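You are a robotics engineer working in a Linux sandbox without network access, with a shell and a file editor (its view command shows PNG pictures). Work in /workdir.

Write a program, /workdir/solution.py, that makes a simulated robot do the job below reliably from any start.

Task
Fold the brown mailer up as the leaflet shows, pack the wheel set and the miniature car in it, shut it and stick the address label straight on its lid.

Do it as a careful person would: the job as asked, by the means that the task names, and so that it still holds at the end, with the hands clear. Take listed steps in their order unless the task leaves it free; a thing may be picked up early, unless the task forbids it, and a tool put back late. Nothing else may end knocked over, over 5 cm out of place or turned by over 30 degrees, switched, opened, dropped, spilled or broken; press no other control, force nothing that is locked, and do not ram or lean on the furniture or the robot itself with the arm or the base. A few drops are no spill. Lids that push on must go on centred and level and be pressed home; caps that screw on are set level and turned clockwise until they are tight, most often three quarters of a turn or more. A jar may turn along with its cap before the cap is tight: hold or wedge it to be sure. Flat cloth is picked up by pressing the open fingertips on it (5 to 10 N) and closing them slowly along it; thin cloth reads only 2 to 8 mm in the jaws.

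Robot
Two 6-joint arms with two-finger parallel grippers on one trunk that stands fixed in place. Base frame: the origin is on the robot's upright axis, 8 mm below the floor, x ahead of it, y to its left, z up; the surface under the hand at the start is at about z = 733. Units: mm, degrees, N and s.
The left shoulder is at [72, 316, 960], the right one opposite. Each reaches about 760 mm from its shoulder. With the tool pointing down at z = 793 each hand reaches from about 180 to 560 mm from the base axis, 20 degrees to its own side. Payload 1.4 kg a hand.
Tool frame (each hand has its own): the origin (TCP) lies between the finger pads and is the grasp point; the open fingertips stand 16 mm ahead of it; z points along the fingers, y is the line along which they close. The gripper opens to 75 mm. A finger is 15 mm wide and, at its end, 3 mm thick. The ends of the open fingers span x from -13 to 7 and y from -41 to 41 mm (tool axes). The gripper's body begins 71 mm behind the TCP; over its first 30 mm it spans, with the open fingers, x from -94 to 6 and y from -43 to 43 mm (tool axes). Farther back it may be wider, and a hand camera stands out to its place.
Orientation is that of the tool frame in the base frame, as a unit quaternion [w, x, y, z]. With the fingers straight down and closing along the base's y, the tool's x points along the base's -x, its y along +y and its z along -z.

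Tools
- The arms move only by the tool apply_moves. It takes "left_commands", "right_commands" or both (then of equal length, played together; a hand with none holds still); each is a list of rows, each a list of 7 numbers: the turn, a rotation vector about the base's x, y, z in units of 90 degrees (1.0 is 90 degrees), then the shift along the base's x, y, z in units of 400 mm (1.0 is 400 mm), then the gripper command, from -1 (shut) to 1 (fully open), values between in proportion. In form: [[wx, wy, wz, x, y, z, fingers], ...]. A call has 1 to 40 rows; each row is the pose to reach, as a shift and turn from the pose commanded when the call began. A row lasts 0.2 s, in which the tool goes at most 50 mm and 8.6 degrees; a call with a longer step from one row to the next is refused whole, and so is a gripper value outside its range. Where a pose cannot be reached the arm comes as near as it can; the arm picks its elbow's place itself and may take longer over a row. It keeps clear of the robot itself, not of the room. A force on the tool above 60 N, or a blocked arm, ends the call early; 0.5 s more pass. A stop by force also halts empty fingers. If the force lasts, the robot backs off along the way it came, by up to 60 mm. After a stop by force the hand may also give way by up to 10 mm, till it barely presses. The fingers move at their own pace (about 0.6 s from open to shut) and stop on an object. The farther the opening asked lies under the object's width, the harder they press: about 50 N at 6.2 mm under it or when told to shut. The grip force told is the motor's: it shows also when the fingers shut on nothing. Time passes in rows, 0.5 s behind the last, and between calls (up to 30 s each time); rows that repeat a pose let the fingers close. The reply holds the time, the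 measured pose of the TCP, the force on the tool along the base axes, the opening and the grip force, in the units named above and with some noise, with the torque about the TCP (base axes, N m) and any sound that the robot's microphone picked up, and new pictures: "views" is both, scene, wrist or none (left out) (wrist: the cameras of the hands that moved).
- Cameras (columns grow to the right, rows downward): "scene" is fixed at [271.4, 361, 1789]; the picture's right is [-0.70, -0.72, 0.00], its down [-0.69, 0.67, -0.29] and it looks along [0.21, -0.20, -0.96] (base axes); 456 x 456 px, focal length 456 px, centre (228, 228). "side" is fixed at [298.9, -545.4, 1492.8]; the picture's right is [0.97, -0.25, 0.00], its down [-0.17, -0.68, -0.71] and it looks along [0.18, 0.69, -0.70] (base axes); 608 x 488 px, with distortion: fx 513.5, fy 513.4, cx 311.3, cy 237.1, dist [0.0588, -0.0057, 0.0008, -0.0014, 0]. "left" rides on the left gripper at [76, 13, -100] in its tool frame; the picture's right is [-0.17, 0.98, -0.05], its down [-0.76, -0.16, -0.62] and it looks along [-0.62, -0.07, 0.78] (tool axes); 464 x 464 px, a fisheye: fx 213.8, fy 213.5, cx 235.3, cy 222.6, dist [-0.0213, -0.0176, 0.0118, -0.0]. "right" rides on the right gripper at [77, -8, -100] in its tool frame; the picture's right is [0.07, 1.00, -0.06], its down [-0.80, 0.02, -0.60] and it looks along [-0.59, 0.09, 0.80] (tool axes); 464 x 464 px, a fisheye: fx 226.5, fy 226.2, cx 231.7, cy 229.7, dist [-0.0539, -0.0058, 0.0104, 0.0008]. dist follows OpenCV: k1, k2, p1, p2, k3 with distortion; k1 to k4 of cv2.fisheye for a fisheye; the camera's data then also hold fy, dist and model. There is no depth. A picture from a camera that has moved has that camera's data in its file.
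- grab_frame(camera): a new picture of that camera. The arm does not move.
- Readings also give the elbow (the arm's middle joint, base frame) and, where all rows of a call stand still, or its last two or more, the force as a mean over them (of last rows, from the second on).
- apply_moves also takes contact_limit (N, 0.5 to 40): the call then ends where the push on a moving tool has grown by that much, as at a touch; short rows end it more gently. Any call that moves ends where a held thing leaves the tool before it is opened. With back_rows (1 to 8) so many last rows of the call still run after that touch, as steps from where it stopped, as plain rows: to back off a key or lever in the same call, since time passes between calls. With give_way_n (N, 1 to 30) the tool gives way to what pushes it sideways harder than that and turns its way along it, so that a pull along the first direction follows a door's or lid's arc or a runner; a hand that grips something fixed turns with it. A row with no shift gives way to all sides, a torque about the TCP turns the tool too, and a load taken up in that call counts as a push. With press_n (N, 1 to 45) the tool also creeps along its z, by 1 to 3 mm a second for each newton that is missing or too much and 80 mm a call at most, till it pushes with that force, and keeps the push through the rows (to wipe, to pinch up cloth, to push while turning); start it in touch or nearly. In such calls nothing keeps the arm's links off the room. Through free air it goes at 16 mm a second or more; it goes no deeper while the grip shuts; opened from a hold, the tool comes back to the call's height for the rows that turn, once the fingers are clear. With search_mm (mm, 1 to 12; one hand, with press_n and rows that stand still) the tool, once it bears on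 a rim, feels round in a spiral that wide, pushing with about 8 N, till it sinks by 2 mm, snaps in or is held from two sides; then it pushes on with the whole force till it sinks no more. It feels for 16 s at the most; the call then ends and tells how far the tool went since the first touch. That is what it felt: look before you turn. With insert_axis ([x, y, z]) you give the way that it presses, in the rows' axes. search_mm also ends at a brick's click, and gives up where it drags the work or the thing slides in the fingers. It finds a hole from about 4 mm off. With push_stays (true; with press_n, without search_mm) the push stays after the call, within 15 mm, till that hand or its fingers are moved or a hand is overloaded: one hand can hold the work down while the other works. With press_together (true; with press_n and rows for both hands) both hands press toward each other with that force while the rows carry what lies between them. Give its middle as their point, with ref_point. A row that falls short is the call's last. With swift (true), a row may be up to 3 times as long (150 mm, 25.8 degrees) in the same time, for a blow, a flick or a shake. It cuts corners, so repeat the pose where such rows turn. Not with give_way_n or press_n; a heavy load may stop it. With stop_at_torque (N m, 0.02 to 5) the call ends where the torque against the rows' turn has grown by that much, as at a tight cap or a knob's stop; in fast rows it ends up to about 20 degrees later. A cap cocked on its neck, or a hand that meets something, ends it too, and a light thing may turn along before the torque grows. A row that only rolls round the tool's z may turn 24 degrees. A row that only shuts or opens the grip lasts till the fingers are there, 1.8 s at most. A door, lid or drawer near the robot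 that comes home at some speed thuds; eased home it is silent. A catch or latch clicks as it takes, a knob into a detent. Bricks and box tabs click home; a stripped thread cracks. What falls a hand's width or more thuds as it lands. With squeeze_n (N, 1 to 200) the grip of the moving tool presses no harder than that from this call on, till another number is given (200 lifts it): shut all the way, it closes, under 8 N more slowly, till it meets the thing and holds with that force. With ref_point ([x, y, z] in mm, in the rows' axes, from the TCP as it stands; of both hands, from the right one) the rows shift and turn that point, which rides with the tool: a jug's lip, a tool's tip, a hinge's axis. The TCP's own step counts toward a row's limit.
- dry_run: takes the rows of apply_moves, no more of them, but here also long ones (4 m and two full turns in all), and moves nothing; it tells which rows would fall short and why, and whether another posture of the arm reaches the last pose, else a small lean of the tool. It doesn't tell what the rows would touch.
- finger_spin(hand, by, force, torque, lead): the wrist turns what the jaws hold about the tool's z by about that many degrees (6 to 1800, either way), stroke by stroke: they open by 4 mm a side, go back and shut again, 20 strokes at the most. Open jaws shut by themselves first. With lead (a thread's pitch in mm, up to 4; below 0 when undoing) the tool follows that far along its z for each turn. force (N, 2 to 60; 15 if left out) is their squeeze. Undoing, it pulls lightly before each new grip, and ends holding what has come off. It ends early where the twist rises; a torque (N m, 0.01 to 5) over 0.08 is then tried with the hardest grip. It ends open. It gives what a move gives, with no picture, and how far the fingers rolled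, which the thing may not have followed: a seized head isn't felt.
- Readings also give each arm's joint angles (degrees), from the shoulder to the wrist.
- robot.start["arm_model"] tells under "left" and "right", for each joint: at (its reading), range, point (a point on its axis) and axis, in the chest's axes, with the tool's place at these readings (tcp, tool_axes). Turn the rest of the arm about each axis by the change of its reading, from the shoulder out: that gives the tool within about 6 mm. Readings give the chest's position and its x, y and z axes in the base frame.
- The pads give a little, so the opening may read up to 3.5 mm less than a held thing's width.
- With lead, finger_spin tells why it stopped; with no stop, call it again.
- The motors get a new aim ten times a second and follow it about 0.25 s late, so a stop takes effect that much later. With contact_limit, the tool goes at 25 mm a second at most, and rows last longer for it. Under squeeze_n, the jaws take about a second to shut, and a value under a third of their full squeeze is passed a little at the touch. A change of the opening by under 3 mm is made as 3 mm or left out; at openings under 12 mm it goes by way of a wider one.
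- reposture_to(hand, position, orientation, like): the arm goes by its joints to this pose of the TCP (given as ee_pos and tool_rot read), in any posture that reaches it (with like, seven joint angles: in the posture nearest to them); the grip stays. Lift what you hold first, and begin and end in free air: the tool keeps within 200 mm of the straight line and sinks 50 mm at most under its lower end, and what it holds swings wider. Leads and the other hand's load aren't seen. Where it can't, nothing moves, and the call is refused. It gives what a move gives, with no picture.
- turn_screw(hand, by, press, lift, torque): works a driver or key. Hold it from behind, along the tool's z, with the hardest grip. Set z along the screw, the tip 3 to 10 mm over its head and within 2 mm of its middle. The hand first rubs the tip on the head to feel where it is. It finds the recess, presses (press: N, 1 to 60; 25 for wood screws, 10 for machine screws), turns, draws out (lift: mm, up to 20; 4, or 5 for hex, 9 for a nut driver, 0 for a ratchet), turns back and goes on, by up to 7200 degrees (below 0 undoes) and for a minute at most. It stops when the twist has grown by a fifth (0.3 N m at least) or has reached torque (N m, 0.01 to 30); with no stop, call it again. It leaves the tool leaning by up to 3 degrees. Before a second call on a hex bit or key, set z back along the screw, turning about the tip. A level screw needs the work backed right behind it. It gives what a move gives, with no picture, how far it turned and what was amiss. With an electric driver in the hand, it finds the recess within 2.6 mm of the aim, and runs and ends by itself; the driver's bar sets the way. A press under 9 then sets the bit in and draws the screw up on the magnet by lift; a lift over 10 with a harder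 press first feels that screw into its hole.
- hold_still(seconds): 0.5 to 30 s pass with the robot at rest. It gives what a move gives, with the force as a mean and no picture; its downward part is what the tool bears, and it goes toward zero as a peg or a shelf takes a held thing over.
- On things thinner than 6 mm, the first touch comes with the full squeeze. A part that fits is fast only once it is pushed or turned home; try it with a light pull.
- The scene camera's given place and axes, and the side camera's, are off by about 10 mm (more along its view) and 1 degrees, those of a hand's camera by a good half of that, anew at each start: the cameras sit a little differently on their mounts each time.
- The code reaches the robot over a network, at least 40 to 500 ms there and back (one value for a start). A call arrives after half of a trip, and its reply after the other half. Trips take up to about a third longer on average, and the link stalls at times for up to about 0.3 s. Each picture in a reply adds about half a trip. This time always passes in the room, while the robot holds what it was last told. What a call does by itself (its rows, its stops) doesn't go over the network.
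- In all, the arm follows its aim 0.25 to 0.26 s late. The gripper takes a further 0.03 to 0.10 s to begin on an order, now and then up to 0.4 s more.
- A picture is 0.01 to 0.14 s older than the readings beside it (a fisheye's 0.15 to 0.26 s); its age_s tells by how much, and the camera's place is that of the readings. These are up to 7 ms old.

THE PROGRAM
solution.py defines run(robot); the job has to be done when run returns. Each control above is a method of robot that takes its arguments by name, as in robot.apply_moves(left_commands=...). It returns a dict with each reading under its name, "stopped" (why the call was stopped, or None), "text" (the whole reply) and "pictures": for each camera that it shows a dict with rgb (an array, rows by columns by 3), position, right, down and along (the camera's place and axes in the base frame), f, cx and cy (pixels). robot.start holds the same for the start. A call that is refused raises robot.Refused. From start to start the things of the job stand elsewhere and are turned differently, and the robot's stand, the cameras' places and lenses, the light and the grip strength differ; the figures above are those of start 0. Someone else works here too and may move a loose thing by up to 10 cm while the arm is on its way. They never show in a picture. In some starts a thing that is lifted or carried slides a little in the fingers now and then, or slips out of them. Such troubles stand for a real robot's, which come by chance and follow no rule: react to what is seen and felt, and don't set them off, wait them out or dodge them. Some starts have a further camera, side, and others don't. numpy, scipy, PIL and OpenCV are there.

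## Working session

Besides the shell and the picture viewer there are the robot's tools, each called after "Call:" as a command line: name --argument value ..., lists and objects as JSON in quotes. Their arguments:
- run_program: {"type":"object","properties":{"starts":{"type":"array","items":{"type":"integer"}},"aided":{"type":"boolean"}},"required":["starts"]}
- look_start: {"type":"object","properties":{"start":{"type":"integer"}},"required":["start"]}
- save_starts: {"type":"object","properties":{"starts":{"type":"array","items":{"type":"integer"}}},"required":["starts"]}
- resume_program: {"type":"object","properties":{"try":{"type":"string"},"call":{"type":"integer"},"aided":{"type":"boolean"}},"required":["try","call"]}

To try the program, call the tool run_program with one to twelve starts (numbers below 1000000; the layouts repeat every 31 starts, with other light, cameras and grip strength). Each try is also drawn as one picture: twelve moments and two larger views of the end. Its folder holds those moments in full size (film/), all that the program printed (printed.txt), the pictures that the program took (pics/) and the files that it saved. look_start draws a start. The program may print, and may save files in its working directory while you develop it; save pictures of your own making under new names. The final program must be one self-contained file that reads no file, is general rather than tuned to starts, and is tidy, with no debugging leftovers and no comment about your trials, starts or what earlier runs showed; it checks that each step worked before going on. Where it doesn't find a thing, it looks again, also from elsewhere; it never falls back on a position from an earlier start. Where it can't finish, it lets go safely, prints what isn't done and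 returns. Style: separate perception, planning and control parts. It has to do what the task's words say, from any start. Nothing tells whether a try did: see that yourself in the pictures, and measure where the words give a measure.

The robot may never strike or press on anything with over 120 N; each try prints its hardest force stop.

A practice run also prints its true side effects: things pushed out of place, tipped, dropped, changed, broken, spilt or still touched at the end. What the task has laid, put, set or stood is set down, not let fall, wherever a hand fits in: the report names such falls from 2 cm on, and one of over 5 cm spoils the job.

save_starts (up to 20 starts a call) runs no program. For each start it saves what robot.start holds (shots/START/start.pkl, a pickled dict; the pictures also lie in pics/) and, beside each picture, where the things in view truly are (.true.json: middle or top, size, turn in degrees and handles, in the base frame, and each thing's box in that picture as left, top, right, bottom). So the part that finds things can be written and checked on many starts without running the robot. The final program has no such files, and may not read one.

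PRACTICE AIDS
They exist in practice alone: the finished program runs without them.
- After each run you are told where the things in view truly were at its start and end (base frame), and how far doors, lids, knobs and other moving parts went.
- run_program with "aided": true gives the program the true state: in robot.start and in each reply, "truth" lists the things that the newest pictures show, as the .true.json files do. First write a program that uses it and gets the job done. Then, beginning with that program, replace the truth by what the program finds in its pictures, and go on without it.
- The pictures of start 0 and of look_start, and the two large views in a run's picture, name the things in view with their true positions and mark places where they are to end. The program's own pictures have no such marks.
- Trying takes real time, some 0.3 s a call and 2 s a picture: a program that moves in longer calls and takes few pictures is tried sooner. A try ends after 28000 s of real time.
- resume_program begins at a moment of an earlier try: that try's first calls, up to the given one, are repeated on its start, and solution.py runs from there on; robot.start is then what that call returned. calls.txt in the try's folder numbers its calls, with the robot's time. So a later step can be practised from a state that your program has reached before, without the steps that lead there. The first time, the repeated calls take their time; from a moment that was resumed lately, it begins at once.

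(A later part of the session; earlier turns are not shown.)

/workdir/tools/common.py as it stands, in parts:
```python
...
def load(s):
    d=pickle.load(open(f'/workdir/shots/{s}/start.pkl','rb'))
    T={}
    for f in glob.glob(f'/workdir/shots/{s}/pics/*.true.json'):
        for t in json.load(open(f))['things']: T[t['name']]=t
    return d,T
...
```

```bash
cd /workdir && for f in lib lib2 lib3 e10 e12 e16; do echo "#### $f"; cat exp/$f.py; done
```

```text
#### lib
def hold(L,h,p,x_dir,lean=(0,0,0),F=25,grip=70,high=40):
    t=tool((p[0],p[1],0),x_dir,lean); t.p[2]=1.5+7*abs(t.R[2,0])+(grip/2+2.4)*abs(t.R[2,1])
    L.mv(h,[Step(t.shifted(high*Z),grip)],FAST); L.mv(h,[t.shifted(8*Z)],BRISK); L.mv(h,[t,Step(t,grip,-F*Z)],SLOW,'hold',rest=1); L.see()
def spring(klen,a,r): return klen*0.0175*min(a,.42*a+7)/r
def lifter(o,e,x_dir,lean,side=(0,0,0)):
    o=vec(*o); e=vec(*e); R=turn(np.cross(Z,e)*lean)@tool(o,x_dir,side).R
    return lambda r,w,fr=0,fw=0: Step(Pose(o+e*r+w*Z,R),0,e*fr+fw*Z)
def edge_lift(L,h,T,R,klen,top=55,N=4.5,back=True):
    L.mv(h,[T(R+10,70)],FAST); L.mv(h,[T(R+6,8)],BRISK); L.mv(h,[T(R+6,-1),T(R+6,-1,0,-4)],SLOW,rest=2)
    L.mv(h,[T(R+2.5,-1,-N,-2)],CREEP,'edge',rest=2)
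    F=lambda a: spring(klen,a,R)
    L.mv(h,[T(R*cos(a)+2.5,R*sin(a)-1,-N*cos(a)-F(a)*sin(a),F(a)*cos(a)-N*sin(a)*.6) for a in np.linspace(0,top,7)[1:]],SLOW,'lift')
    if back: L.mv(h,[T(R*cos(25)+6,R*sin(25)),T(R+10,R*.3),T(R+4,2)],SLOW,'released')

def span_lift(L,h,o,e,x_dir,top=45,F=30,sq=11,side=(0,0,0),R=63,grab=5):
    o=vec(*o); e=vec(*e); a=(75-R)/2
    def T(roll,grip,F=0,w=0):
        Rr=turn(np.cross(e,Z)*(roll-2.3)); Rm=Rr@tool(Z,x_dir,side).R
        return Step(Pose(o-a*e+(1.5+w+7*abs(Rm[2,0]))*Z+Rr@e*(grip or R+grab)/2,Rm),grip,(0,0,-F))
    L.mv(h,[T(0,75,w=40)],FAST); L.mv(h,[T(0,75),T(0,75,12)],SLOW,rest=1)
    L.mv(h,[T(0,R+grab,12)],SLOW,'shut',rest=2); L.arms[h].step.grip=0
    L.mv(h,[T(r,0,F) for r in np.linspace(3,top,6)],SLOW,'rolled',squeeze_n=sq)
    L.mv(h,[T(r,0,F) for r in np.linspace(top,top*.35,4)[1:]],SLOW); t=L.at(h); L.arms[h].step.grip=L.arms[h].width
    L.mv(h,[Step(t,R+grab+1,-10*Z),Step(t.shifted(e*3),75,-5*Z)],SLOW,rest=2,squeeze_n=200); L.mv(h,[t.shifted(e*3+5*Z),t.shifted(e*10+15*Z),t.shifted(e*10+45*Z)],BRISK,'off')

def wall(o,e,klen=170,x_dir=(-1,0,0),side=(0,0,0)):
    def S(a,r,lean,f=1,s=1): F=spring(klen,a,r)*s*f; return lifter(o,e,x_dir,lean,side)(r*cos(a)+s*4*sin(a),r*sin(a)-s*3*cos(a),-F*sin(a),F*cos(a))
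    return S
def down(p,camera,lean=(0,0)): return tool(p,(camera[0],camera[1],0),np.cross(Z,(lean[0],lean[1],0)))
#### lib2
def ear(L,h,e):
    g=-SIDE[h]; P=vec(85*g,55*e,16)
    def S(a,r=38,f=1,w=0):
        n=vec(g*sin(a),e*cos(a),0); lean=(g*np.interp(a,[0,60,150],[30,25,10]),np.interp(a,[0,90,150],[5,-20,-30])) if e>0 else (g*15,np.interp(a,[0,90,150],[-30,-10,5]))
        return Step(down(P+r*vec(g*cos(a),-e*sin(a),0)+n*(1.5+7*abs(n[0])+2.4*abs(n[1]))+w*Z,(-g,-.27),lean),0,-n*f*spring(57,max(a,0),r))
    L.mv(h,[S(0,100,w=60),S(-50,70,w=60)],FAST); L.mv(h,[S(-50,50)],BRISK)
    L.mv(h,[S(a) for a in range(-45,91,15)],SLOW,'ear 90')
    L.mv(h,[S(a) for a in range(105,166,15)],SLOW,'ear 165',rest=25)
    L.mv(h,[S(a,f=0) for a in range(150,89,-15)],SLOW,'back'); L.mv(h,[S(90,f=0,w=60)],BRISK,'off')
def draw_pose(h,th,F=0,dw=0,grip=None,ph=35.5):
    g=-SIDE[h]; v=53.5+64.5*cos(th+ph); return Step(down((g*64,0,64.5*sin(th+ph)+5+dw),(-g,0),(g*44,0)),min(75,2*v-2) if grip is None else grip,(0,0,-F))
def roll_tools(h):
    g=-SIDE[h]; tilt=turn(np.cross(Z,(0,-20,0)))
    def S(s,w,lean,grip=0,f=(0,0)):
        Rl=turn(np.cross(Z,(g*lean,0,0))); return Step(Pose(vec(g*(88.3+s),-8,w)+Rl@vec(g,0,0)*grip/2,Rl@tilt@down(Z,(0,-1)).R),grip,(g*f[0],0,f[1]))
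    def AB(a,b,f=(0,0)): d=vec(*b)-a; return S(*a,-bearing(d),min(75,np.hypot(*d)),f)
    def Q(lean,gap,F=0): t=S(2-gap*cos(lean),20+gap*sin(lean),lean,gap,(0,-F)); t.grip=0; return t
    return S,AB,Q
def to_v(L,h):
    S,AB,Q=roll_tools(h)
    L.mv(h,[S(145,45,30)],FAST); L.mv(h,[S(140,4,30),S(124,4,30)],SLOW,'under'); L.mv(h,[S(114,12,38),S(106,24,50)],SLOW,'up1')
    L.mv(h,[S(*x,f=(-x[1]/150,x[0]/150)) for x in ((98,42,62),(80,68,70),(50,90,68),(12,103,60))],SLOW,'up')
    P=[]
    for p in range(15,106,15):
        r=np.interp(p,[0,90,180],[40,36,42]); c=vec(np.interp(p,[0,90,135],[4,2,-2]),np.interp(p,[0,90,135],[68,66,68]))
        P.append(AB(c+r*vec(-sin(p),cos(p)),(np.interp(p,[15,45,135],[25,8,4]),np.interp(p,[15,90,135],[50,30,15])),(-2*cos(p),-2*sin(p))))
    P.append(AB((-34,48),(3,20),(1,-2)))
    L.mv(h,P,SLOW,'V',rest=1)

def top_lift(L,h,top=42,F=30,sq=9):
    g=-SIDE[h]; e=vec(g,0,0); side=np.cross(Z,(0,-22,0))
    def T(roll,grip,f=(0,0),du=0,w=0):
        Rr=turn(np.cross(e,Z)*(roll-2.3)); Rm=Rr@tool(Z,(0,-1,0),side).R
        return Step(Pose(vec(0,0,1.5+w+7*abs(Rm[2,0]))+(145+du)*e+Rr@e*37.5,Rm),grip,(g*f[0],0,f[1]))
    L.mv(h,[T(-4,75,du=7,w=40)],FAST); L.mv(h,[T(-4,75,du=7,w=5),T(-4,75,(0,-2),du=7,w=5)],SLOW,'down',rest=1)
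    L.mv(h,[T(-4,75,(-3,-1.5),w=5)],CREEP,'edge',rest=1)
    L.mv(h,[T(0,75,(-3,-3)),T(2,75,(-3,-F))],SLOW,'press',rest=1); L.arms[h].step.grip=0
    L.mv(h,[T(r,0,(0,-F)) for r in np.linspace(3,top,6)],SLOW,'rolled',squeeze_n=sq)
    L.mv(h,[T(r,0,(0,-F)) for r in np.linspace(top,top*.35,4)[1:]],SLOW); t=L.at(h); L.arms[h].step.grip=L.arms[h].width
    L.mv(h,[Step(t,75,-10*Z),Step(t.shifted(e*3),75,-5*Z)],SLOW,rest=2,squeeze_n=200); L.mv(h,[t.shifted(e*3+5*Z),t.shifted(e*10+15*Z),t.shifted(e*10+45*Z)],BRISK,'off')
def finish(L,h):
    S,AB,Q=roll_tools(h)
    L.mv(h,[AB((-28,38),(3,18),(2,-2))],SLOW,'V2')
    L.arms[h].step.grip=0
    for lean in (30,15,0): L.mv(h,[Q(l,9.7+48*max(0,sin(l))) for l in (lean+7,lean)],SLOW,'lean %d'%lean,rest=1,squeeze_n=15)
    L.mv(h,[Q(0,9.7,5)],SLOW,'shut',rest=8,squeeze_n=200)
    L.mv(h,[S(-23.3,20,0,40)],SLOW,'open',rest=5)
def lock(L,h):
    S,AB,Q=roll_tools(h); g=-SIDE[h]
    L.mv(h,[AB((-28,38),(3,18),(2,-2))],SLOW)
    L.arms[h].step.grip=0
    L.mv(h,[Q(l,9.7+48*max(0,sin(l))) for l in (37,30,22,15,7,0)],SLOW,'flat',rest=4,squeeze_n=15)
    P=lambda w,grip,F=0,v=28,lean=47: Step(down((g*(90.5-max(grip,10)/2),v,w),(0,-1),(0,-lean)),grip,(0,0,-F),74)
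    L.mv(h,[P(24,20,v=-8,lean=20),P(26,20)],SLOW,'leant',squeeze_n=200); L.mv(h,[P(26,0)],SLOW,'shut',rest=4)
    L.mv(h,[P(22,0)],SLOW,'sq',rest=2,squeeze_n=6)
    for F in (12,20,26,32,38,44,50):
        r=L.mv(h,[P(17,0,F)],SLOW,'F%d'%F,rest=3)
        if r['stopped']: break
    L.mv(h,[P(18,0),P(20,30)],SLOW,'open',rest=2,squeeze_n=200)
#### lib3
def roll_step(h,s,w,lean,grip=0,f=(0,0),k=1,behind=0):
    g=-SIDE[h]; Rl=turn(np.cross(Z,(g*lean,0,0))); tilt=turn(np.cross(Z,(0,-20-27*k,0)))
    return Step(Pose(vec(g*(88.3+s),-8+38*k,w)+Rl@vec(g,0,0)*grip/2,Rl@tilt@down(Z,(0,-1)).R),grip,(g*f[0],0,f[1]),behind)
def roll_in(L,h):
    S=lambda *a,**k: roll_step(h,*a,**k)
    def AB(a,b,f=(0,0)): d=vec(*b)-a; return S(*a,-bearing(d),min(75,np.hypot(*d)),f)
    def Q(lean,gap,F=0,w=20,behind=0,grip=0): t=S(2-gap*cos(lean),w+gap*sin(lean),lean,gap,(0,-F),behind=behind); t.grip=grip; return t
    L.mv(h,[S(145,45,30,k=0)],FAST); L.mv(h,[S(140,4,30,k=0),S(124,4,30,k=0),S(114,12,38,k=0),S(106,24,50,k=0)],SLOW)
    L.mv(h,[S(*x[:3],f=(-x[1]/150,x[0]/150),k=x[3]) for x in ((98,42,62,.1),(80,68,70,.4),(50,90,68,.8),(12,103,60,1))],SLOW,'up')
    P=[]
    for p in range(15,106,15):
        r=np.interp(p,[0,90,180],[40,36,42]); c=vec(np.interp(p,[0,90,135],[4,2,-2]),np.interp(p,[0,90,135],[68,66,68]))
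        P.append(AB(c+r*vec(-sin(p),cos(p)),(np.interp(p,[15,45,135],[25,8,4]),np.interp(p,[15,90,135],[50,30,15])),(-2*cos(p),-2*sin(p))))
    P+=[AB((-34,48),(3,20),(1,-2)),AB((-28,38),(3,18),(2,-3))]
    L.mv(h,P,SLOW,'V'); L.arms[h].step.grip=0
    L.mv(h,[Q(l,9.7+48*max(0,sin(l)),3) for l in (37,30,22,15,7,0)],SLOW,'flat',rest=2,squeeze_n=20)
    L.mv(h,[Q(0,9.7,3)],SLOW,'shut',rest=5,squeeze_n=200)
    L.mv(h,[Q(0,9.7,12,behind=74)],SLOW,'sq',rest=2,squeeze_n=6)
    for F in (20,26,32,36,40,44):
        r=L.mv(h,[Q(0,9.7,F,behind=74)],SLOW,'F%d'%F,rest=8)
        if r['stopped']: break
    L.mv(h,[Q(0,9.7),Q(0,40,grip=40)],SLOW,'open',rest=2,squeeze_n=200)
#### e10
def cage(L):
    b0=L.box; goal=level_pose(400,0,L.z,0); pts={LEFT:(vec(-118,125,0),vec(-102,121,0)),RIGHT:(vec(149,-68,0),vec(141,-60,0))}
    def S(h,b,p,w,F=0,sq=0):
        p=b@(p+w*Z); d=unit(b.R@(pts[OTHER[h]][1]-pts[h][1]))
        return Step(tool(p,(arm_foot(h)-p)*(1,1,0)),0,d*sq-F*Z)
    A=L.arms
    A.move({h:[S(h,b0,pts[h][0],40)] for h in HANDS},FAST)
    A.move({h:[S(h,b0,pts[h][0],0),S(h,b0,pts[h][0],-1.5,3)] for h in HANDS},SLOW,rest=2); L.show('down',*HANDS)
    A.move({h:[S(h,b0,pts[h][1],-1.5,1.5,1.5)] for h in HANDS},CREEP,rest=1); L.show('in',*HANDS)
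    for k in range(2):
        A.move({h:[S(h,b0.toward(goal,f),pts[h][1],-1.5,1.5,1.5) for f in np.linspace(k/2,k/2+.5,7)[1:]] for h in HANDS},SLOW); L.see(); L.show('turn',*HANDS)
    A.move({h:[S(h,goal,pts[h][0],0),S(h,goal,pts[h][0],60)] for h in HANDS},SLOW); L.show('up')
def sweep_path(T,R,klen,lean,a0,a1,d=16):
    F=lambda a,r: spring(klen,a,r); r=R-d
    P=[T(R*cos(a)+4-d*sin(lean),R*sin(a)-d*cos(lean),-F(a,R)*sin(a)-1,F(a,R)*cos(a)) for a in np.arange(a0,90-lean,10)]
    return P+[T(r*cos(a)+4*sin(a),r*sin(a)-3*cos(a),-F(a,r)*sin(a),F(a,r)*cos(a)) for a in np.arange(a1,max(a0,90-lean),-10)[::-1]]
def flap(L):
    L.mv(RIGHT,[tool((0,-100,70),(-1,0,0))],FAST)
    span_lift(L,LEFT,(0,220.3,0),Y,(-1,0,0),45,R=55.7)
def back(L):
    T=lifter((0,53.5,0),Y,(-1,0,0),45); S=wall((0,53.5,0),Y)
    L.mv(LEFT,[T(240,45)],FAST)
    hold(L,RIGHT,(0,-30),(-1,0,0),(45,0,0),grip=0,F=22)
    L.mv(LEFT,[T(235,4),T(213,4)],SLOW,'under')
    for a,r,lean in ((10,205,60),(22,190,68),(35,165,68),(48,135,68),(60,105,62),(75,75,52),(90,52,45),(110,50,40),(125,50,30),(142,50,25)):
        L.mv(LEFT,[S(a,r,lean)],SLOW,'a=%d'%a)
    L.robot.grab_frame(camera='side')
    a=L.at(RIGHT); L.mv(RIGHT,[a,a.shifted((0,-20,15)),a.shifted((0,-170,40))],BRISK,'hold off')
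    L.mv(LEFT,[S(155,50,20),S(170,50,15),S(180,50,15,2)],SLOW,'pressed',rest=2)
    L.robot.grab_frame(camera='side')
    L.mv(LEFT,[S(a,50,l,0) for a,l in ((170,15),(150,20),(130,25),(110,30),(90,40),(70,55))],SLOW,'released',rest=3)
    L.robot.grab_frame(camera='side')
def front(L):
    h=RIGHT; R=63.1
    L.mv(LEFT,[tool((-20,170,90),(-1,0,0)),tool((-120,150,245),(-1,0,0),(0,-20,0))],FAST)
    span_lift(L,h,(-30,-53.5,0),-Y,(-1,0,0),42,side=(0,-15,0))
    T=lifter((55,-53.5,0),-Y,(-1,0,0),45); L.mv(h,[T(R+15,40)],FAST)
    L.mv(LEFT,[tool((-120,0,245),(-1,0,0),(0,-30,0))],FAST)
    hold(L,LEFT,(-70,20),(-1,0,0),(10,-30,0),grip=0,F=28,high=50)
    L.mv(h,[T(R+10,4),T(R-5,4)],SLOW,'under')
    S=wall((55,-53.5,0),-Y); S2=wall((55,-53.5,0),-Y,x_dir=(-1,-.5,0))
    L.mv(h,[S(20,54,55),S(35,50,60),S(50,47,55),S(70,45,45),S2(90,45,35)],SLOW,'90')
    L.mv(h,[S2(a,45,25) for a in (110,125,140)],SLOW,'140')
    L.mv(h,[S2(155,45,25),S2(170,45,25),S2(180,45,25,2)],SLOW,'pressed',rest=2)
    L.robot.grab_frame(camera='side')
    L.mv(h,[S2(a,47,l,0) for a,l in ((170,25),(150,25),(130,25),(110,30),(90,40),(70,45))],SLOW,'released',rest=3)
    L.mv(h,[tool((0,-220,130),(-1,-.5,0))],FAST); L.up(LEFT,85)
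def turn_a(L):
    h=LEFT; t=tool((-30,-53.5,30),(-1,0,0),(0,-8,0))
    L.mv(h,[Step(t.shifted(55*Z),35)],BRISK); L.mv(h,[t,Step(t,0)],BRISK,'pinch',rest=3)
    b0=L.box; goal=level_pose(380,0,L.z,-90)
    L.arms.move({h:[b0.toward(goal,f)@t for f in np.linspace(0,1,9)[1:]]},BRISK,rest=1); L.box=goal; L.show('turned',h)
    L.mv(h,[Step(t,35)],rest=2); L.mv(h,[t.shifted(60*Z)],BRISK,'off'); L.robot.grab_frame(camera='side')
run=stages(cage,flap,back,front,turn_a)
#### e12
def cage(L): pass
def lifts(L):
    L.mv(RIGHT,[tool((0,-100,70),(-1,0,0))],FAST)
    span_lift(L,LEFT,(0,220.3,0),Y,(-1,0,0),45,R=55.7)
    span_lift(L,RIGHT,(-30,-53.5,0),-Y,(-1,0,0),45,side=(0,-15,0))
def front(L):
    h=RIGHT; R=63.1
    T=lifter((20,-53.5,0),-Y,(-1,0,0),45); L.mv(h,[T(R+15,40)],FAST)
    hold(L,LEFT,(0,40),(-1,0,0),(-35,0,0),grip=0,F=22,high=50)
    L.mv(h,[T(R+10,4),T(R-5,4)],SLOW,'under')
    S=wall((20,-53.5,0),-Y)
    L.mv(h,[S(20,54,55),S(35,50,60),S(50,47,55),S(70,45,45),S(90,45,40)],SLOW,'90')
    L.mv(h,[S(a,45,40) for a in (110,125,140)],SLOW,'140')
    L.mv(h,[S(155,45,40)],SLOW,'155',rest=2)
    s=S(162,45,45); s.push=vec(0,0,-10); L.mv(h,[s],SLOW,'pressed',rest=2)
def back(L):
    T=lifter((0,53.5,0),Y,(-1,0,0),45); S=wall((0,53.5,0),Y)
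    L.up(LEFT,45); L.mv(LEFT,[T(240,45)],FAST)
    L.mv(LEFT,[T(235,4),T(213,4)],SLOW,'under')
    L.mv(LEFT,[S(*x) for x in ((10,205,60),(22,190,68),(35,165,68),(48,135,68),(60,105,62),(75,75,52),(90,52,45))],SLOW,'90')
    L.mv(LEFT,[S(110,50,40),S(125,50,30),S(135,50,25)],SLOW,'135',rest=1)
    L.robot.grab_frame(camera='side')
    L.mv(LEFT,[S(150,50,20)],SLOW,'150',rest=1)
    L.mv(LEFT,[S(160,50,20)],SLOW,'160',rest=1)
    L.robot.grab_frame(camera='side')
    L.mv(LEFT,[S(a,50,l,0) for a,l in ((150,20),(130,25),(110,30),(90,40),(70,55),(50,60))],SLOW,'released',rest=3)
    S=wall((20,-53.5,0),-Y)
    L.mv(RIGHT,[S(a,47,l,0) for a,l in ((150,45),(130,45),(110,45),(90,45),(70,45))],SLOW,'released',rest=3)
    L.robot.grab_frame(camera='side')
run=stages(cage,lifts,front,back)
#### e16

def lifts(L): pass
def back(L):
    u=-30; C=(-1,0)
    def G(a,grip,lean,r=42): return Step(down(vec(u,220.3+r*cos(a),r*sin(a))+vec(0,-cos(lean),sin(lean))*max(grip-3,0)/2,C,(0,lean)),grip)
    g=G(5,22,45,70); L.mv(LEFT,[Step(g.pose.shifted(40*Z),22)],FAST)
    hold(L,RIGHT,(10,-20),(-1,0,0),(52,0,0),grip=0,F=35)
    L.mv(LEFT,[g,G(7,22,45),G(25,22,48),G(38,22,52)],SLOW,'under')
    L.mv(LEFT,[G(38,0,52)],SLOW,'pinch',rest=2)
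    def P(b,lean,T=6,f=1):
        d=vec(0,cos(b),sin(b)); return Step(down(vec(u,53.5,0)+166*d+42*vec(0,sin(lean),cos(lean)),C,(0,lean)),0,T*d+f*spring(170,b,120)*np.cross(X,d))
    L.mv(LEFT,[P(b,np.interp(b,[0,40,130],[52,50,10])) for b in range(0,91,10)],BRISK,'90')
    L.mv(LEFT,[P(b,np.interp(b,[0,40,130],[52,50,10])) for b in range(100,141,10)],BRISK,'140',rest=25)
    L.robot.grab_frame(camera='side')
    L.mv(LEFT,[P(b,10,0,0) for b in range(130,79,-10)],BRISK,'back'); a=L.at(LEFT)
    L.mv(LEFT,[Step(a,50),a,a,a.shifted(60*Z)],BRISK,'released')
def front(L):
    h=RIGHT; R=63.1; L.up(h,50)
    T=lifter((45,-53.5,0),-Y,(-1,0,0),45); L.mv(h,[T(R+15,40)],FAST)
    L.mv(LEFT,[down((-50,0,265),(-1,0),(-10,0))],FAST)
    hold(L,LEFT,(-50,14),(-1,0,0),(0,-10,0),grip=0,F=25,high=50)
    L.mv(h,[T(R+10,4),T(R-5,4)],SLOW)
    S=wall((45,-53.5,0),-Y)
    L.mv(h,[S(20,54,55),S(35,50,60),S(50,47,55),S(70,45,45),S(90,45,40)],SLOW,'90')
    L.mv(h,[S(a,45,40) for a in (110,125,145)],SLOW,'145',rest=25)
    L.mv(h,[S(a,47,l,0) for a,l in ((130,45),(110,45),(90,45),(60,50))],SLOW,'released',rest=3)
    L.mv(h,[down((0,-220,130),(-1,-.5))],FAST); L.up(LEFT,85)
def turn_a(L):
    L.mv(RIGHT,[down((-50,-330,160),(-1,0))],FAST)
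    h=LEFT; t=down((-30,-58,30),(-1,0),(-8,-8))
    L.mv(h,[Step(t.shifted(55*Z),45)],FAST); L.mv(h,[t,Step(t,0)],BRISK,'pinch',rest=3)
    b0=L.box; goal=level_pose(420,0,L.z,-90)
    L.arms.move({h:[b0.toward(goal,f)@t for f in np.linspace(0,1,9)[1:]]},BRISK,rest=1); L.box=goal; L.show('turned',h)
    L.mv(h,[Step(t,35)],rest=2); L.mv(h,[t.shifted(60*Z)],BRISK,'off'); L.robot.grab_frame(camera='side')
def ear(L,h,e):
    g=-SIDE[h]; P=vec(85*g,55*e,18)
    def S(a,r=38,f=1,w=0):
        n=vec(g*sin(a),e*cos(a),0); lean=(g*np.interp(a,[0,60,150],[30,25,10]),np.interp(a,[0,90,150],[5,-20,-30])) if e>0 else (g*15,np.interp(a,[0,90,150],[-30,-10,5]))
        return Step(down(P+r*vec(g*cos(a),-e*sin(a),0)+n*(1.5+7*abs(n[0])+2.4*abs(n[1]))+w*Z,(-g,-.27),lean),0,-n*f*spring(57,max(a,0),r))
    L.mv(h,[S(0,100,w=60),S(-50,70,w=60)],FAST); L.mv(h,[S(-50,50)],BRISK)
    L.mv(h,[S(a) for a in range(-45,91,15)],SLOW,'ear 90')
    L.mv(h,[S(a) for a in range(105,151,15)],SLOW,'ear 150',rest=25)
    L.mv(h,[S(a,f=0) for a in range(135,59,-15)]+[S(60,80,0)],SLOW,'off')
def ears_l(L):
    L.mv(LEFT,[down((-150,-70,100),(0,-1),(-15,-15))],FAST)
    L.mv(RIGHT,[down((190,-30,100),(0,-1),(30,-10))],FAST)
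    hold(L,RIGHT,(70,-10),(0,-1,0),np.cross(Z,(35,-20,0)),grip=0,F=22,high=40)
    ear(L,LEFT,-1); ear(L,LEFT,1); L.robot.grab_frame(camera='side')
run=stages(lifts,back,front,turn_a,ears_l)
```

```bash
cd /workdir && for f in e26 e29 e30 e31 e32 e33 e34; do echo "#### $f"; cat exp/$f.py; done; cat tools/mock.py tools/common.py tools/ana.py tools/mont.py tools/side.py
```

```text
#### e26
def back(L): pass
def back2(L):
    S=wall((-20,53.5,0),Y); L.up(RIGHT,12)
    L.mv(LEFT,[Step(down((-20,210,170),(-1,0),(0,30)),0),S(45,75,55,0)],FAST)
    hold(L,RIGHT,(-10,-46),(-1,0,0),(54,0,0),grip=0,F=25,high=10)
    L.mv(LEFT,[S(60,47,55,0),S(75,45,52,0),S(90,45,42,.4),S(110,45,35,.8),S(130,45,30)],SLOW,'130')
    L.mv(LEFT,[S(140,45,25),Step(S(151,47,20).pose,0,(0,-7,-16))],SLOW,'151',rest=25)
    L.robot.grab_frame(camera='side')
    L.mv(LEFT,[S(a,47,l,0) for a,l in ((145,25),(130,30),(110,35),(90,45),(60,55))],SLOW,'released',rest=3)
    L.mv(LEFT,[down((-30,210,170),(-1,0),(0,30)),down((-30,120,270),(-1,0),(0,10))],FAST)
def front(L):
    h=RIGHT; R=63.1; L.up(h,50)
    T=lifter((45,-53.5,0),-Y,(-1,0,0),45); L.mv(h,[T(R+15,40)],FAST)
    L.mv(LEFT,[down((-50,-15,265),(-1,0),(-10,0)),down((-50,-15,100),(-1,0),(-10,0))],FAST)
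    hold(L,LEFT,(-50,18),(-1,0,0),(0,-10,0),grip=0,F=25,high=50)
    L.mv(h,[T(R+10,4),T(R-5,4)],SLOW)
    S=wall((45,-53.5,0),-Y)
    L.mv(h,[S(20,54,55),S(35,50,60),S(50,47,55),S(70,45,45),S(90,45,40)],SLOW,'90')
    L.mv(h,[S(a,45,40) for a in (110,125,140)]+[Step(S(151,47,35).pose,0,(0,7,-16))],SLOW,'151',rest=25)
    L.mv(h,[S(a,47,l,0) for a,l in ((145,45),(130,45),(110,45),(90,45),(60,50))],SLOW,'released',rest=3)
    L.mv(h,[down((0,-220,130),(-1,-.5))],FAST); L.up(LEFT,85)

def turn_a(L):
    L.mv(RIGHT,[down((-50,-330,160),(-1,0))],FAST)
    h=LEFT; t=down((-30,-58,30),(-1,0),(-8,-8))
    L.mv(h,[Step(t.shifted(55*Z),45)],FAST); L.mv(h,[t,Step(t,0)],BRISK,'pinch',rest=3)
    b0=L.box; goal=level_pose(420,0,L.z,-90)
    L.arms.move({h:[b0.toward(goal,f)@t for f in np.linspace(0,1,9)[1:]]},BRISK,rest=1); L.box=goal; L.show('turned',h)
    L.mv(h,[Step(t,35)],rest=2); L.mv(h,[t.shifted(60*Z)],BRISK,'off'); L.robot.grab_frame(camera='side')

def ears_l(L):
    L.mv(LEFT,[down((-150,-70,100),(0,-1),(-15,-15)),down((-190,-10,90),(0,-1),(0,-22))],FAST); side_lift(L,LEFT); L.mv(LEFT,[down((-190,-30,90),(0,-1),(-15,-15))],FAST)
    L.mv(RIGHT,[down((190,-30,100),(0,-1),(10,-22))],FAST)
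    hold(L,RIGHT,(150,-15),(0,-1,0),np.cross(Z,(0,-22,0)),grip=40,F=28,high=40)
    ear(L,LEFT,1); ear(L,LEFT,-1)
def draw(L):
    h=LEFT; D=lambda *a,**k: draw_pose(h,*a,**k)
    L.mv(h,[Step(down((-130,-20,110),(1,0),(-35,0)),60),D(79,dw=25)],FAST); L.mv(h,[D(79),D(79,8)],SLOW,'on',rest=2)
    for th in (88,96): L.mv(h,[D(th-4,8),D(th,8)],CREEP,'th %d'%th,rest=3)
    L.mv(h,[D(96),D(96,dw=30)],SLOW,'off',rest=3)
def first_v(L):
    L.up(RIGHT,90); L.mv(LEFT,[down((-200,-20,100),(0,-1),(-30,-20))],FAST)
    hold(L,RIGHT,(45,-15),(0,-1,0),np.cross(Z,(20,-24,0)),grip=0,F=20,high=80)
    to_v(L,LEFT)
run=stages(back,back2,front,turn_a,ears_l,draw,first_v,finish_l)
#### e29
def palm2(L): pass
def shift(L):
    L.arms[RIGHT].take_reading_as_aim()
    L.up(RIGHT,90); L.mv(RIGHT,[down((190,-30,110),(0,-1),(10,-20))],FAST)
    h=LEFT; t=down((-85,-5,35),(0,-1),(0,-25)); L.mv(h,[Step(t,30),Step(t,0)],BRISK,rest=3,squeeze_n=25)
    b0=L.box; goal=level_pose(420,70,L.z,-90); L.arms.move({h:[goal@t]},BRISK,rest=1); L.see(); L.mv(h,[Step(t,0,-12*Z)],SLOW,'held'); L.see()
def lift_r(L): top_lift(L,RIGHT)
def ears_r(L): ear(L,RIGHT,1); ear(L,RIGHT,-1)
def v_r(L): L.mv(RIGHT,[down((200,-20,100),(0,-1),(30,-20))],FAST); to_v(L,RIGHT)
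def finish_r(L): finish(L,RIGHT)
run=stages(palm2,shift,lift_r,ears_r,v_r,finish_r)
#### e30
def ears_r(L): pass
def v_r(L): L.mv(RIGHT,[down((200,-20,100),(0,-1),(30,-20))],FAST); roll_in(L,RIGHT)
def lock_r(L): lock(L,RIGHT)
def clear(L):
    a=L.at(LEFT); L.mv(LEFT,[a,Step(a,30)],SLOW,rest=2,squeeze_n=200)
    for h in HANDS:
        g=-SIDE[h]; L.mv(h,[down((g*80,-10,40),(0,-1),(0,-25)),down((g*85,-25,90),(0,-1),(0,-25)),down((g*170,-40,130),(0,-1),(0,-15))],BRISK,'free',rest=2)
        L.arms[h].in_doubt=True; L.arms.settle(h); L.show('settled',h); a=L.at(h)
        L.mv(h,[a.shifted((10,10,20)),a],BRISK,'+',rest=2); L.mv(h,[a.shifted((-10,-10,-20)),a],BRISK,'-',rest=2,views='wrist')
    L.robot.grab_frame(camera='side')
run=stages(ears_r,v_r,clear)
#### e31
def clear(L): pass
def pick(L,c,yaw,width,shift):
    A=L.arms; h=LEFT; best=[]
    for flip in (0,180):
      for lean in (30,36,42,48):
        for dy in (0,-8,8,-16,16):
          for roll in (0,-5,5,-10,10):
            d=vec(cos(yaw+flip+dy),sin(yaw+flip+dy),0); t=down(vec(*c,L.z+7+abs(roll)*.5)+d*shift,d,d*lean); t.R=turn(d*roll)@t.R
            m=min(A[h].errors.joint_margins(x).min() for x in (t,t.shifted(50*Z)))
            if m>4: best.append((abs(lean-30)+abs(dy)+2*abs(roll)-.05*m,lean,dy,roll,flip,t))
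    b=min(best,key=lambda x:x[0]); t=b[-1]; print('grasp',b[:-1])
    A.move({h:[Step(t.shifted(70*Z),75)]},FAST); A.move({h:[t]},BRISK,rest=1); A.move({h:[Step(t,0)]},rest=5,squeeze_n=20); L.show('grasped',h)
    A.move({h:[t.shifted(15*Z)]},SLOW,carrying=True); return b[1]
def place(L,u,width,lean):
    h=LEFT; t=down((u,-3+(lean-30)*1.3,12),(0,-1),(0,-lean))
    L.mv(h,[Pose((-200,0,40),t.R),Pose((-190,-20,90),t.R),Pose((u,-20,90),t.R)],BRISK,carrying=True); L.mv(h,[t.shifted(55*Z),t],SLOW,'placed',rest=2,carrying=True)
    L.mv(h,[Step(t.shifted(-2*Z),0,-3*Z)],SLOW,rest=1); L.mv(h,[Step(t,width+10)],SLOW,rest=3,squeeze_n=200); L.mv(h,[t.shifted(50*Z),Pose((u,-20,90),t.R),Pose((-190,-20,110),t.R)],BRISK,'out')
def goods(L):
    L.mv(RIGHT,[down((330,-60,160),(0,-1),(0,-15))],FAST)
    place(L,30,31,pick(L,(430,376),141,31,9)); place(L,-25,45,pick(L,(705,207),-59,45,0))
    L.robot.grab_frame(camera='side')
def grip_wall(L,h,F=12):
    g=-SIDE[h]; t=down((g*85,-5,40),(0,-1),(0,-28)); t.R=turn(np.cross(Z,(g*5,0,0)))@t.R
    L.mv(h,[Step(Pose((g*150,-25,110),t.R),36),Pose((g*88,-15,85),t.R)],FAST); L.mv(h,[t],BRISK); L.mv(h,[Step(t,0)],rest=3,squeeze_n=200); L.mv(h,[Step(t,0,-F*Z)],SLOW,'wall held')
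def free_wall(L,h):
    g=-SIDE[h]; t=L.at(h); L.mv(h,[t,Step(t,36)],rest=2); L.mv(h,[Pose((g*88,-15,85),t.R),Pose((g*180,-25,110),t.R)],BRISK)
def flap(L):
    grip_wall(L,RIGHT); h=LEFT; g=-1; L.see()
    def P(a,grip=0,lid=0,out=0):
        hinge=vec(0,53.5-103.6*sin(lid),64.7+103.6*cos(lid)); t=down((g*(35+out),0,32+out*.7),(-g,0),(g*55,0)); R=turn(X*a)
        return Step(Pose(hinge+R@t.p,R@t.R),grip)
    L.mv(h,[P(-8,50,out=110)],FAST); L.mv(h,[P(-8,50)],BRISK); L.mv(h,[P(-8)],SLOW,'pinched',rest=3)
    L.mv(h,[P(a,lid=a*.62) for a in np.linspace(0,82,9)],BRISK,'turned',rest=22); L.robot.grab_frame(camera='side')
    L.mv(h,[P(80,lid=l) for l in (35,20,5,-8)],BRISK,'back'); L.mv(h,[P(74,lid=5),P(74,50,lid=5)],SLOW,rest=2); L.mv(h,[P(74,50,5,out=110)],BRISK,'off')
    L.mv(h,[P(0,75,out=130)],FAST)
def wing(L,h):
    g=-SIDE[h]
    def W(a,r=44,f=1,out=0):
        u=77+r*cos(a)+4*sin(a)+out; v=53.5-r*sin(a)+4*cos(a); gap=75 if a<90 else min(75,np.interp(a,[90,110],[75,56])-v)
        return Step(down((g*u,v+gap/2,116+out*.6),(-g,0),(g*55,-5)),gap,(-g*f*spring(93,max(a,0),r)*sin(a),0,0))
    L.mv(h,[W(-20,out=60)],FAST); L.mv(h,[W(-20)],BRISK)
    L.mv(h,[W(a) for a in range(0,46,15)],SLOW,'45'); L.mv(h,[W(a) for a in range(60,91,15)],SLOW,'90'); L.mv(h,[W(a) for a in range(100,131,10)],SLOW,'130')
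    L.mv(h,[W(a) for a in range(140,161,10)],SLOW,'160',rest=25); L.robot.grab_frame(camera='side')
    L.mv(h,[W(a,f=0) for a in range(150,89,-15)]+[W(90,f=0,out=80)],SLOW,'off')
def wing_l(L): wing(L,LEFT)
def wing_r(L):
    grip_wall(L,LEFT); free_wall(L,RIGHT); L.see(); wing(L,RIGHT); L.robot.grab_frame(camera='side')
run=stages(clear,goods,flap,wing_l,wing_r)
#### e32
def goods(L): pass
def grip_wall(L,h,F=10):
    g=-SIDE[h]; t=down((g*45,-53.5,42),(g,0),(g*25,2))
    L.mv(h,[Step(Pose((g*150,-60,110),t.R),36),Pose((g*50,-56,85),t.R)],FAST); L.mv(h,[t],BRISK); L.mv(h,[Step(t,0)],rest=3,squeeze_n=200); L.mv(h,[Step(t,0,-F*Z)],SLOW,'wall held'); L.see()
def free_wall(L,h):
    g=-SIDE[h]; t=L.at(h); L.mv(h,[t,Step(t,36)],rest=2); L.mv(h,[Pose((g*50,-56,85),t.R),Pose((g*190,-60,110),t.R)],BRISK)
def lid_hinge(lid): return vec(0,53.5-103.6*sin(lid),64.7+103.6*cos(lid))
def flap(L):
    grip_wall(L,RIGHT); h=LEFT; g=-1
    def P(a,grip=0,lid=0,out=0):
        t=down((g*(35+out),0,32+out*.7),(-g,0),(g*55,0)); R=turn(X*a)
        return Step(Pose(lid_hinge(lid)+R@t.p,R@t.R),grip)
    L.mv(h,[P(-3,50,-3,out=100)],FAST); L.mv(h,[P(-8,50)],BRISK); L.mv(h,[P(-8)],SLOW,'pinched',rest=3)
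    L.mv(h,[P(a,lid=-a*.58) for a in np.linspace(0,86,9)],BRISK,'turned',rest=22); L.robot.grab_frame(camera='side')
    L.mv(h,[P(80,lid=l) for l in (-35,-20,-5,8)],BRISK,'back'); L.mv(h,[P(78,lid=-2),P(78,50,lid=-2)],SLOW,rest=2); L.mv(h,[P(78,50,-2,out=110)],BRISK,'off')
    L.mv(h,[P(5,75,out=130)],FAST)
def wing(L,h):
    g=-SIDE[h]
    def W(a,r=41,f=1,out=0):
        u=77+r*cos(a)+4*sin(a)+out; v=53.5-r*sin(a)+4*cos(a); gap=75 if a<90 else min(75,np.interp(a,[90,110],[75,56])-v); F=f*spring(110,max(a,0),r)
        return Step(down((g*u,v+gap/2,123+out*.6),(-g,0),(g*55,0)),gap,(-g*F*sin(a),-F*max(0,cos(a)),0))
    L.mv(h,[W(-20,out=60)],FAST); L.mv(h,[W(-20)],BRISK)
    L.mv(h,[W(a) for a in range(0,91,15)],SLOW,'90'); L.mv(h,[W(a) for a in range(100,161,10)]+[W(165)],SLOW,'165',rest=25); L.robot.grab_frame(camera='side')
    L.mv(h,[W(a,f=0) for a in range(150,89,-15)]+[W(90,f=0,out=80)],SLOW,'off')
def wing_l(L): wing(L,LEFT)
def wing_r(L):
    free_wall(L,RIGHT); L.see(); L.mv(LEFT,[down((-200,-30,140),(1,0),(-30,0))],FAST); grip_wall(L,LEFT); L.mv(RIGHT,[down((210,30,160),(-1,0),(40,0))],FAST); wing(L,RIGHT); free_wall(L,LEFT); L.robot.grab_frame(camera='side')
def shut(L):
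    h=LEFT; g=-1
    def C(lid,psi,a=45,b=40,up=0,f=(0,0),wide=False):
        H=lid_hinge(lid); d1=vec(0,sin(lid),-cos(lid)); d2=vec(0,-sin(lid+psi),cos(lid+psi))
        p1=H+a*d1+1.5*np.cross(X,d1); p2=H+b*d2-1.5*np.cross(X,d2); y=unit(p1-p2); gap=np.linalg.norm(p1-p2)
        lean=max(-12,np.degrees(np.arcsin(y[2]))); R=turn(X*lean); y=R@Y
        gap=min(75,((p1-p2)@np.cross(X,d1))/(y@np.cross(X,d1)))
        if wide: gap=75
        return Step(Pose(p2+y*gap/2+up*Z+g*15*X,R@down(Z,(-g,0),(g*10,0)).R),gap,(0,f[0],f[1]))
    L.mv(h,[Step(down((-170,-20,230),(1,0),(-30,0)),75),C(0,75,b=44,up=25,wide=True)],FAST); L.mv(h,[C(3,85,b=44,wide=True,f=(0,-1))],SLOW,'on')
    for lid,psi in ((8,95),(16,103),(26,110),(38,113),(50,113),(58,113),(66,112)): L.mv(h,[C(lid,psi,f=(0,-2))],SLOW,'lid %d'%lid,rest=1)
    L.robot.grab_frame(camera='side')
    def D(lid,lean,F=2):
        d1=vec(0,sin(lid),-cos(lid)); R=turn(X*lean); n=np.cross(X,d1); return Step(Pose(lid_hinge(lid)+45*d1+1.5*n-R@Y*37.5+g*15*X,R@down(Z,(-g,0),(g*10,0)).R),75,-F*n)
    L.mv(h,[D(68,25)],SLOW,'opened',rest=2)
    for lid,lean,F in ((76,20,3),(84,15,4),(90,10,6),(90,10,12),(90,10,20)): L.mv(h,[D(lid,lean,F)],SLOW,'press %d'%F,rest=3)
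    L.mv(h,[D(90,10,20)],rest=25); L.mv(h,[D(90,10,0),D(70,10,0)],SLOW); L.mv(h,[down((-60,-20,170),(1,0),(-20,0))],BRISK,'done',rest=5); L.robot.grab_frame(camera='side')
run=stages(goods,flap,wing_l,wing_r,shut)
#### e33
def shut(L): pass
def label_pick(L):
    A=L.arms; h=RIGHT; F=level_pose(439,-373,793.5,-86); L.F=F
    def mv(P,speed=SLOW,tag=None,**k):
        b=L.box; L.box=F; r=L.mv(h,P,speed,tag,**k); L.box=b; t=truth_of(r)[0].get('address label'); print('   ',t and (t['centre'],t['size'],t['yaw'],t['tilt'],t['foot_top_z']),r['right_grip_width'])
    L.up(RIGHT,180); A.move({RIGHT:[down((400,-400,900),(0,-1))]},FAST); A.move({LEFT:[down((420,-50,880),(-1,1),(0,20)),down((470,-210,790),(-.3,1),(-5,35))]},FAST)
    mv([Step(down((0,-10,90),(0,-1),(0,-25)),75)],FAST,'view',rest=2,views='wrist')
    T=lambda v,w,g,lean=52: Step(down((0,v,w),(1,0),(0,-lean)),g)
    mv([T(-55,40,24),T(-50,2,24)],FAST); mv([T(-30,2,24)],SLOW,'in',rest=1,views='wrist'); L.robot.grab_frame(camera='left')
    mv([T(-27,3,12),T(-27,2,0)],SLOW,'pinch',rest=4,views='wrist'); L.robot.grab_frame(camera='left')
    mv([T(-30,20,0)],CREEP,'peel',rest=1,views='wrist'); L.robot.grab_frame(camera='left')
    mv([T(-40,50,0)],CREEP,'peel',rest=1,views='wrist'); L.robot.grab_frame(camera='left')
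    mv([T(-60,90,0)],SLOW,'peel',rest=3,views='wrist'); L.robot.grab_frame(camera='left')
run=stages(shut,label_pick)
#### e34
def label_pick(L): pass
def stick(L):
    A=L.arms
    def mv(h,P,speed=SLOW,tag=None,**k):
        r=L.mv(h,P,speed,tag,**k); t=truth_of(r)[0].get('address label')
        if tag and t: print('   ',(L.box.inverse()@t['centre']),t['yaw']-round(L.box.yaw),t['tilt'],t['foot_top_z'])
    A.move({LEFT:[down((420,-50,900),(-1,1),(0,20))]},FAST); mv(LEFT,[Step(down((-120,30,130),(0,-1),(-30,0)),0)],FAST)
    T=lambda v,w,g,lean=58,F=0: Step(down((0,v,66+w),(1,0),(0,-lean)),g,(0,0,-F))
    mv(RIGHT,[T(-30,75,0)],FAST); mv(RIGHT,[T(-21,44,0)],SLOW,'touch',rest=1)
    mv(RIGHT,[T(-28,28,0,60)],SLOW,'half',rest=1); mv(RIGHT,[T(-32,12,0,62)],SLOW,'low',rest=1,views='wrist')
    P=lambda u,v,w,F=0,g=0: Step(down((u,v,66+w),(0,-1),(-25,0)),g,(0,0,-F))
    mv(LEFT,[P(0,27,30)],BRISK); mv(LEFT,[P(0,27,0),P(0,27,0,8)],SLOW,'pressed',rest=3,views='wrist')
    mv(RIGHT,[T(-32,15,8,62)],SLOW,'open',rest=3); mv(RIGHT,[T(-55,12,8,62)],CREEP,'out',views='wrist'); mv(RIGHT,[Step(T(-70,40,8).pose.shifted(150*X),8)],BRISK,'away')
    mv(LEFT,[P(0,27,0),P(0,27,12)],SLOW,'lifted')
    for v in (10,-8,-22,-34): mv(LEFT,[P(0,v,12),P(0,v,0),P(0,v,0,8)],SLOW,'press',rest=2); mv(LEFT,[P(0,v,0),P(0,v,12)],SLOW)
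    mv(LEFT,[down((-30,30,170),(0,-1),(-10,0))],BRISK,'done',rest=3,views='wrist'); L.robot.grab_frame(camera='side')
run=stages(label_pick,stick)
# usage: mock.py RUN CALL : plays solution.py against a perfect robot from that moment (finds exceptions)
import sys,os,glob,pickle,re,numpy as np,importlib.util
from scipy.spatial.transform import Rotation as Ro
d=sorted(glob.glob('/workdir/runs/%s*'%sys.argv[1]))[-1]; n=int(sys.argv[2]); f=open(d+'/calls.pkl','rb'); C=[]
while True:
    try: C.append(pickle.load(f))
    except EOFError: break
total=int(re.findall(r'(?m)^\s*(\d+)',open(d+'/calls.txt').read())[-1]); r0=C[n-(total-len(C)+1)][2]
class R:
    class Refused(Exception): pass
    start=r0; s=dict(r0,text='',stopped=None)
    def apply_moves(self,**k):
        s=self.s=dict(self.s)
        for h in ('left','right'):
            if h+'_commands' in k:
                a=np.array(k[h+'_commands']); assert len(a)<=40; a=a[-1]
                s[h+'_ee_pos']=list(s[h+'_ee_pos']+a[3:6]*400); s[h+'_grip_width']=(a[6]+1)*37.5
                s[h+'_tool_rot']=list(np.roll((Ro.from_rotvec(a[:3]*np.pi/2)*Ro.from_quat(np.roll(s[h+'_tool_rot'],-1))).as_quat(),1)); m=len(k[h+'_commands'])
        s['t']+=m*.2+1; return s
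    def __getattr__(self,name): return lambda **k: self.s
os.makedirs('/tmp/mock',exist_ok=True); os.chdir('/tmp/mock')
name='solution'
spec=importlib.util.spec_from_file_location(name,'/workdir/solution.py'); m=importlib.util.module_from_spec(spec); keep=sys.modules.get(name); sys.modules[name]=m; spec.loader.exec_module(m); m.run(R())
t=open('out.txt').read(); print(t[t.index('Traceback'):][-900:] if 'Traceback' in t else 'mock ok',*[l for l in t.split('\n') if l.startswith('LEAN')],sep='; ')
import json,glob,pickle,numpy as np,cv2
def load(s):
    d=pickle.load(open(f'/workdir/shots/{s}/start.pkl','rb'))
    T={}
    for f in glob.glob(f'/workdir/shots/{s}/pics/*.true.json'):
        for t in json.load(open(f))['things']: T[t['name']]=t
    return d,T
def project(p,P):
    P=np.asarray(P,float); sh=P.shape[:-1]
    Q=(P.reshape(-1,3)-np.array(p['position']))@np.array([p['right'],p['down'],p['along']]).T
    x,y,z=Q.T
    m=p.get('model'); f=p['f']; fy=p.get('fy',f)
    if m=='fisheye':
        r=np.hypot(x,y)+1e-9; th=np.arctan2(r,z); k=p['dist']
        td=th*(1+k[0]*th**2+k[1]*th**4+k[2]*th**6+k[3]*th**8)
        u,v=x/r*td,y/r*td
    else:
        u,v=x/z,y/z
        if m=='radial':
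            k1,k2,p1,p2,k3=p['dist']; r2=u*u+v*v; g=1+k1*r2+k2*r2**2+k3*r2**3
            u,v=u*g+2*p1*u*v+p2*(r2+2*u*u),v*g+p1*(r2+2*v*v)+2*p2*u*v
    return np.stack([u*f+p['cx'],v*fy+p['cy']],-1).reshape(sh+(2,))
def warp(p,P,interp=cv2.INTER_CUBIC):
    uv=(project(p,P)-0.5).astype(np.float32)
    return cv2.remap(np.ascontiguousarray(p['rgb'][...,::-1]),uv[...,0],uv[...,1],interp)
import glob,sys
for _f in sorted(glob.glob('/workdir/src/[0-9]*.py'))+['/workdir/src/dev.py']: exec(compile(open(_f).read(),_f,'exec'))
sys.path.insert(0,'/workdir/tools')
from mont import mont
def rundir(run): return sorted(glob.glob(f'/workdir/runs/{run}*'))[-1]
def calls(run):
    f=open(rundir(run)+'/calls.pkl','rb'); o=[]
    while True:
        try: o.append(pickle.load(f))
        except EOFError: return o
import sys, cv2, numpy as np
def mont(files, cols, scale=1.0, labels=None):
    ims=[cv2.imread(f) if isinstance(f,str) else f for f in files]
    ims=[cv2.resize(i,None,fx=scale,fy=scale,interpolation=cv2.INTER_CUBIC if scale>1 else cv2.INTER_AREA) for i in ims]
    h=max(i.shape[0] for i in ims); w=max(i.shape[1] for i in ims)
    rows=(len(ims)+cols-1)//cols
    out=np.zeros((rows*h,cols*w,3),np.uint8)
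    for k,i in enumerate(ims):
        r,c=divmod(k,cols); out[r*h:r*h+i.shape[0],c*w:c*w+i.shape[1]]=i
        if labels: cv2.putText(out,str(labels[k]),(c*w+4,r*h+16),0,0.55,(0,255,0),2)
    return out
if __name__=='__main__':
    o,cols,scale=sys.argv[1],int(sys.argv[2]),float(sys.argv[3])
    fs=sys.argv[4:]
    cv2.imwrite(o,mont(fs,cols,scale,[f.split('/')[-1][:-4] if not f.startswith('shots') else f.split('/')[1] for f in fs]))
# usage: side.py RUN : montage of the side pictures, cropped round the box
import sys,glob,cv2; sys.path.insert(0,'/workdir/tools'); from mont import mont
fs=sorted(glob.glob('/workdir/runs/%s*/pics/*_side.png'%sys.argv[1]))
cv2.imwrite('/workdir/v/side_%s.png'%sys.argv[1],mont([cv2.imread(f)[130:370,170:410] for f in fs],min(len(fs),3),1.5))
```

```bash
cd /workdir && python3 tools/mont.py v/s0.png 2 1.0 start0/pics/000_scene.png start0/pics/000_side.png start0/pics/000_left.png start0/pics/000_right.png; ls runs | tail -30; ls runs/059_start8 runs/059_start8/film; cat runs/059_start8/printed.txt | tail -30; python3 - <<'E'
import sys; sys.path.insert(0,'tools')
from common import *
d,T=load(0)
for k,t in T.items():
    if not k.startswith('brown mailer '): print(t)
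print(d['text'])
E
```

```text
030_start8
031_start8
032_start8
033_start8
034_start8
035_start8
036_start8
037_start8
038_start8
039_start8
040_start8
041_start8
042_start8
043_start8
044_start8
045_start8
046_start8
047_start8
048_start8
049_start8
050_start8
051_start8
052_start8
053_start8
054_start8
055_start8
056_start8
057_start8
058_start8
059_start8
runs/059_start8:
calls.pkl
calls.txt
ck_700.90_454.0_-77.0.pkl
film
film.png
out.txt
pics
printed.txt
solution.py

runs/059_start8/film:
00_656s.png
01_656s.png
02_656s.png
03_693s.png
04_693s.png
05_693s.png
06_693s.png
07_693s.png
08_693s.png
09_701s.png
10_701s.png
11_701s.png
{'name': 'brown mailer', 'centre': [445.0, 130.0, 734.0], 'size': [176.0, 107.0, 3.0], 'yaw': 115.0, 'tilt': 0, 'foot_top_z': [733.0, 736.0], 'box': [84, 242, 132, 288]}
{'name': 'wheel set', 'centre': [459.0, 433.0, 742.0], 'size': [67.0, 44.0, 19.0], 'yaw': 173.0, 'tilt': 0, 'foot_top_z': [733.0, 751.0], 'box': [204, 246, 229, 273]}
{'name': 'miniature car', 'centre': [298.0, 484.0, 743.0], 'size': [78.0, 33.0, 21.0], 'yaw': -175.0, 'tilt': 0, 'foot_top_z': [733.0, 753.0], 'box': [203, 171, 235, 217]}
{'name': 'address label', 'centre': [509.0, -213.0, 808.0], 'size': [54.0, 80.0, 0.0], 'yaw': -112.0, 'tilt': 0, 'foot_top_z': [807.0, 808.0], 'box': [46, 293, 64, 308]}
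t: 0.0
left_ee_pos: [182.9, 528.7, 969.3]
left_tool_rot: [-0.003, -0.001, 1.0, 0.009]
left_contact_force: [-0.4, -0.8, -0.3]
left_torque: [0.0, 0.02, 0.0]
left_grip_width: 75.1
left_grasp_force: 0.0
left_joint angles: [-53.4, 1.9, 0.0, 105.2, 72.2, 90.8, -53.3]
left_elbow: [77.0, 323.0, 1223.9]
right_ee_pos: [271.7, -5.5, 972.4]
right_tool_rot: [-0.003, -0.003, 1.0, 0.003]
right_contact_force: [0.0, 0.6, 1.2]
right_torque: [-0.03, -0.03, -0.02]
right_grip_width: 75.1
right_grasp_force: 0.0
right_joint angles: [48.9, 26.7, 0.0, 73.4, 80.0, 89.6, 48.6]
right_elbow: [150.9, -195.9, 1195.9]
chest position: [0.2, -0.1, 960.0]
chest axes: [[1.0, 0.0, 0.0], [0.0, 1.0, 0.0], [0.0, 0.0, 1.0]]
```

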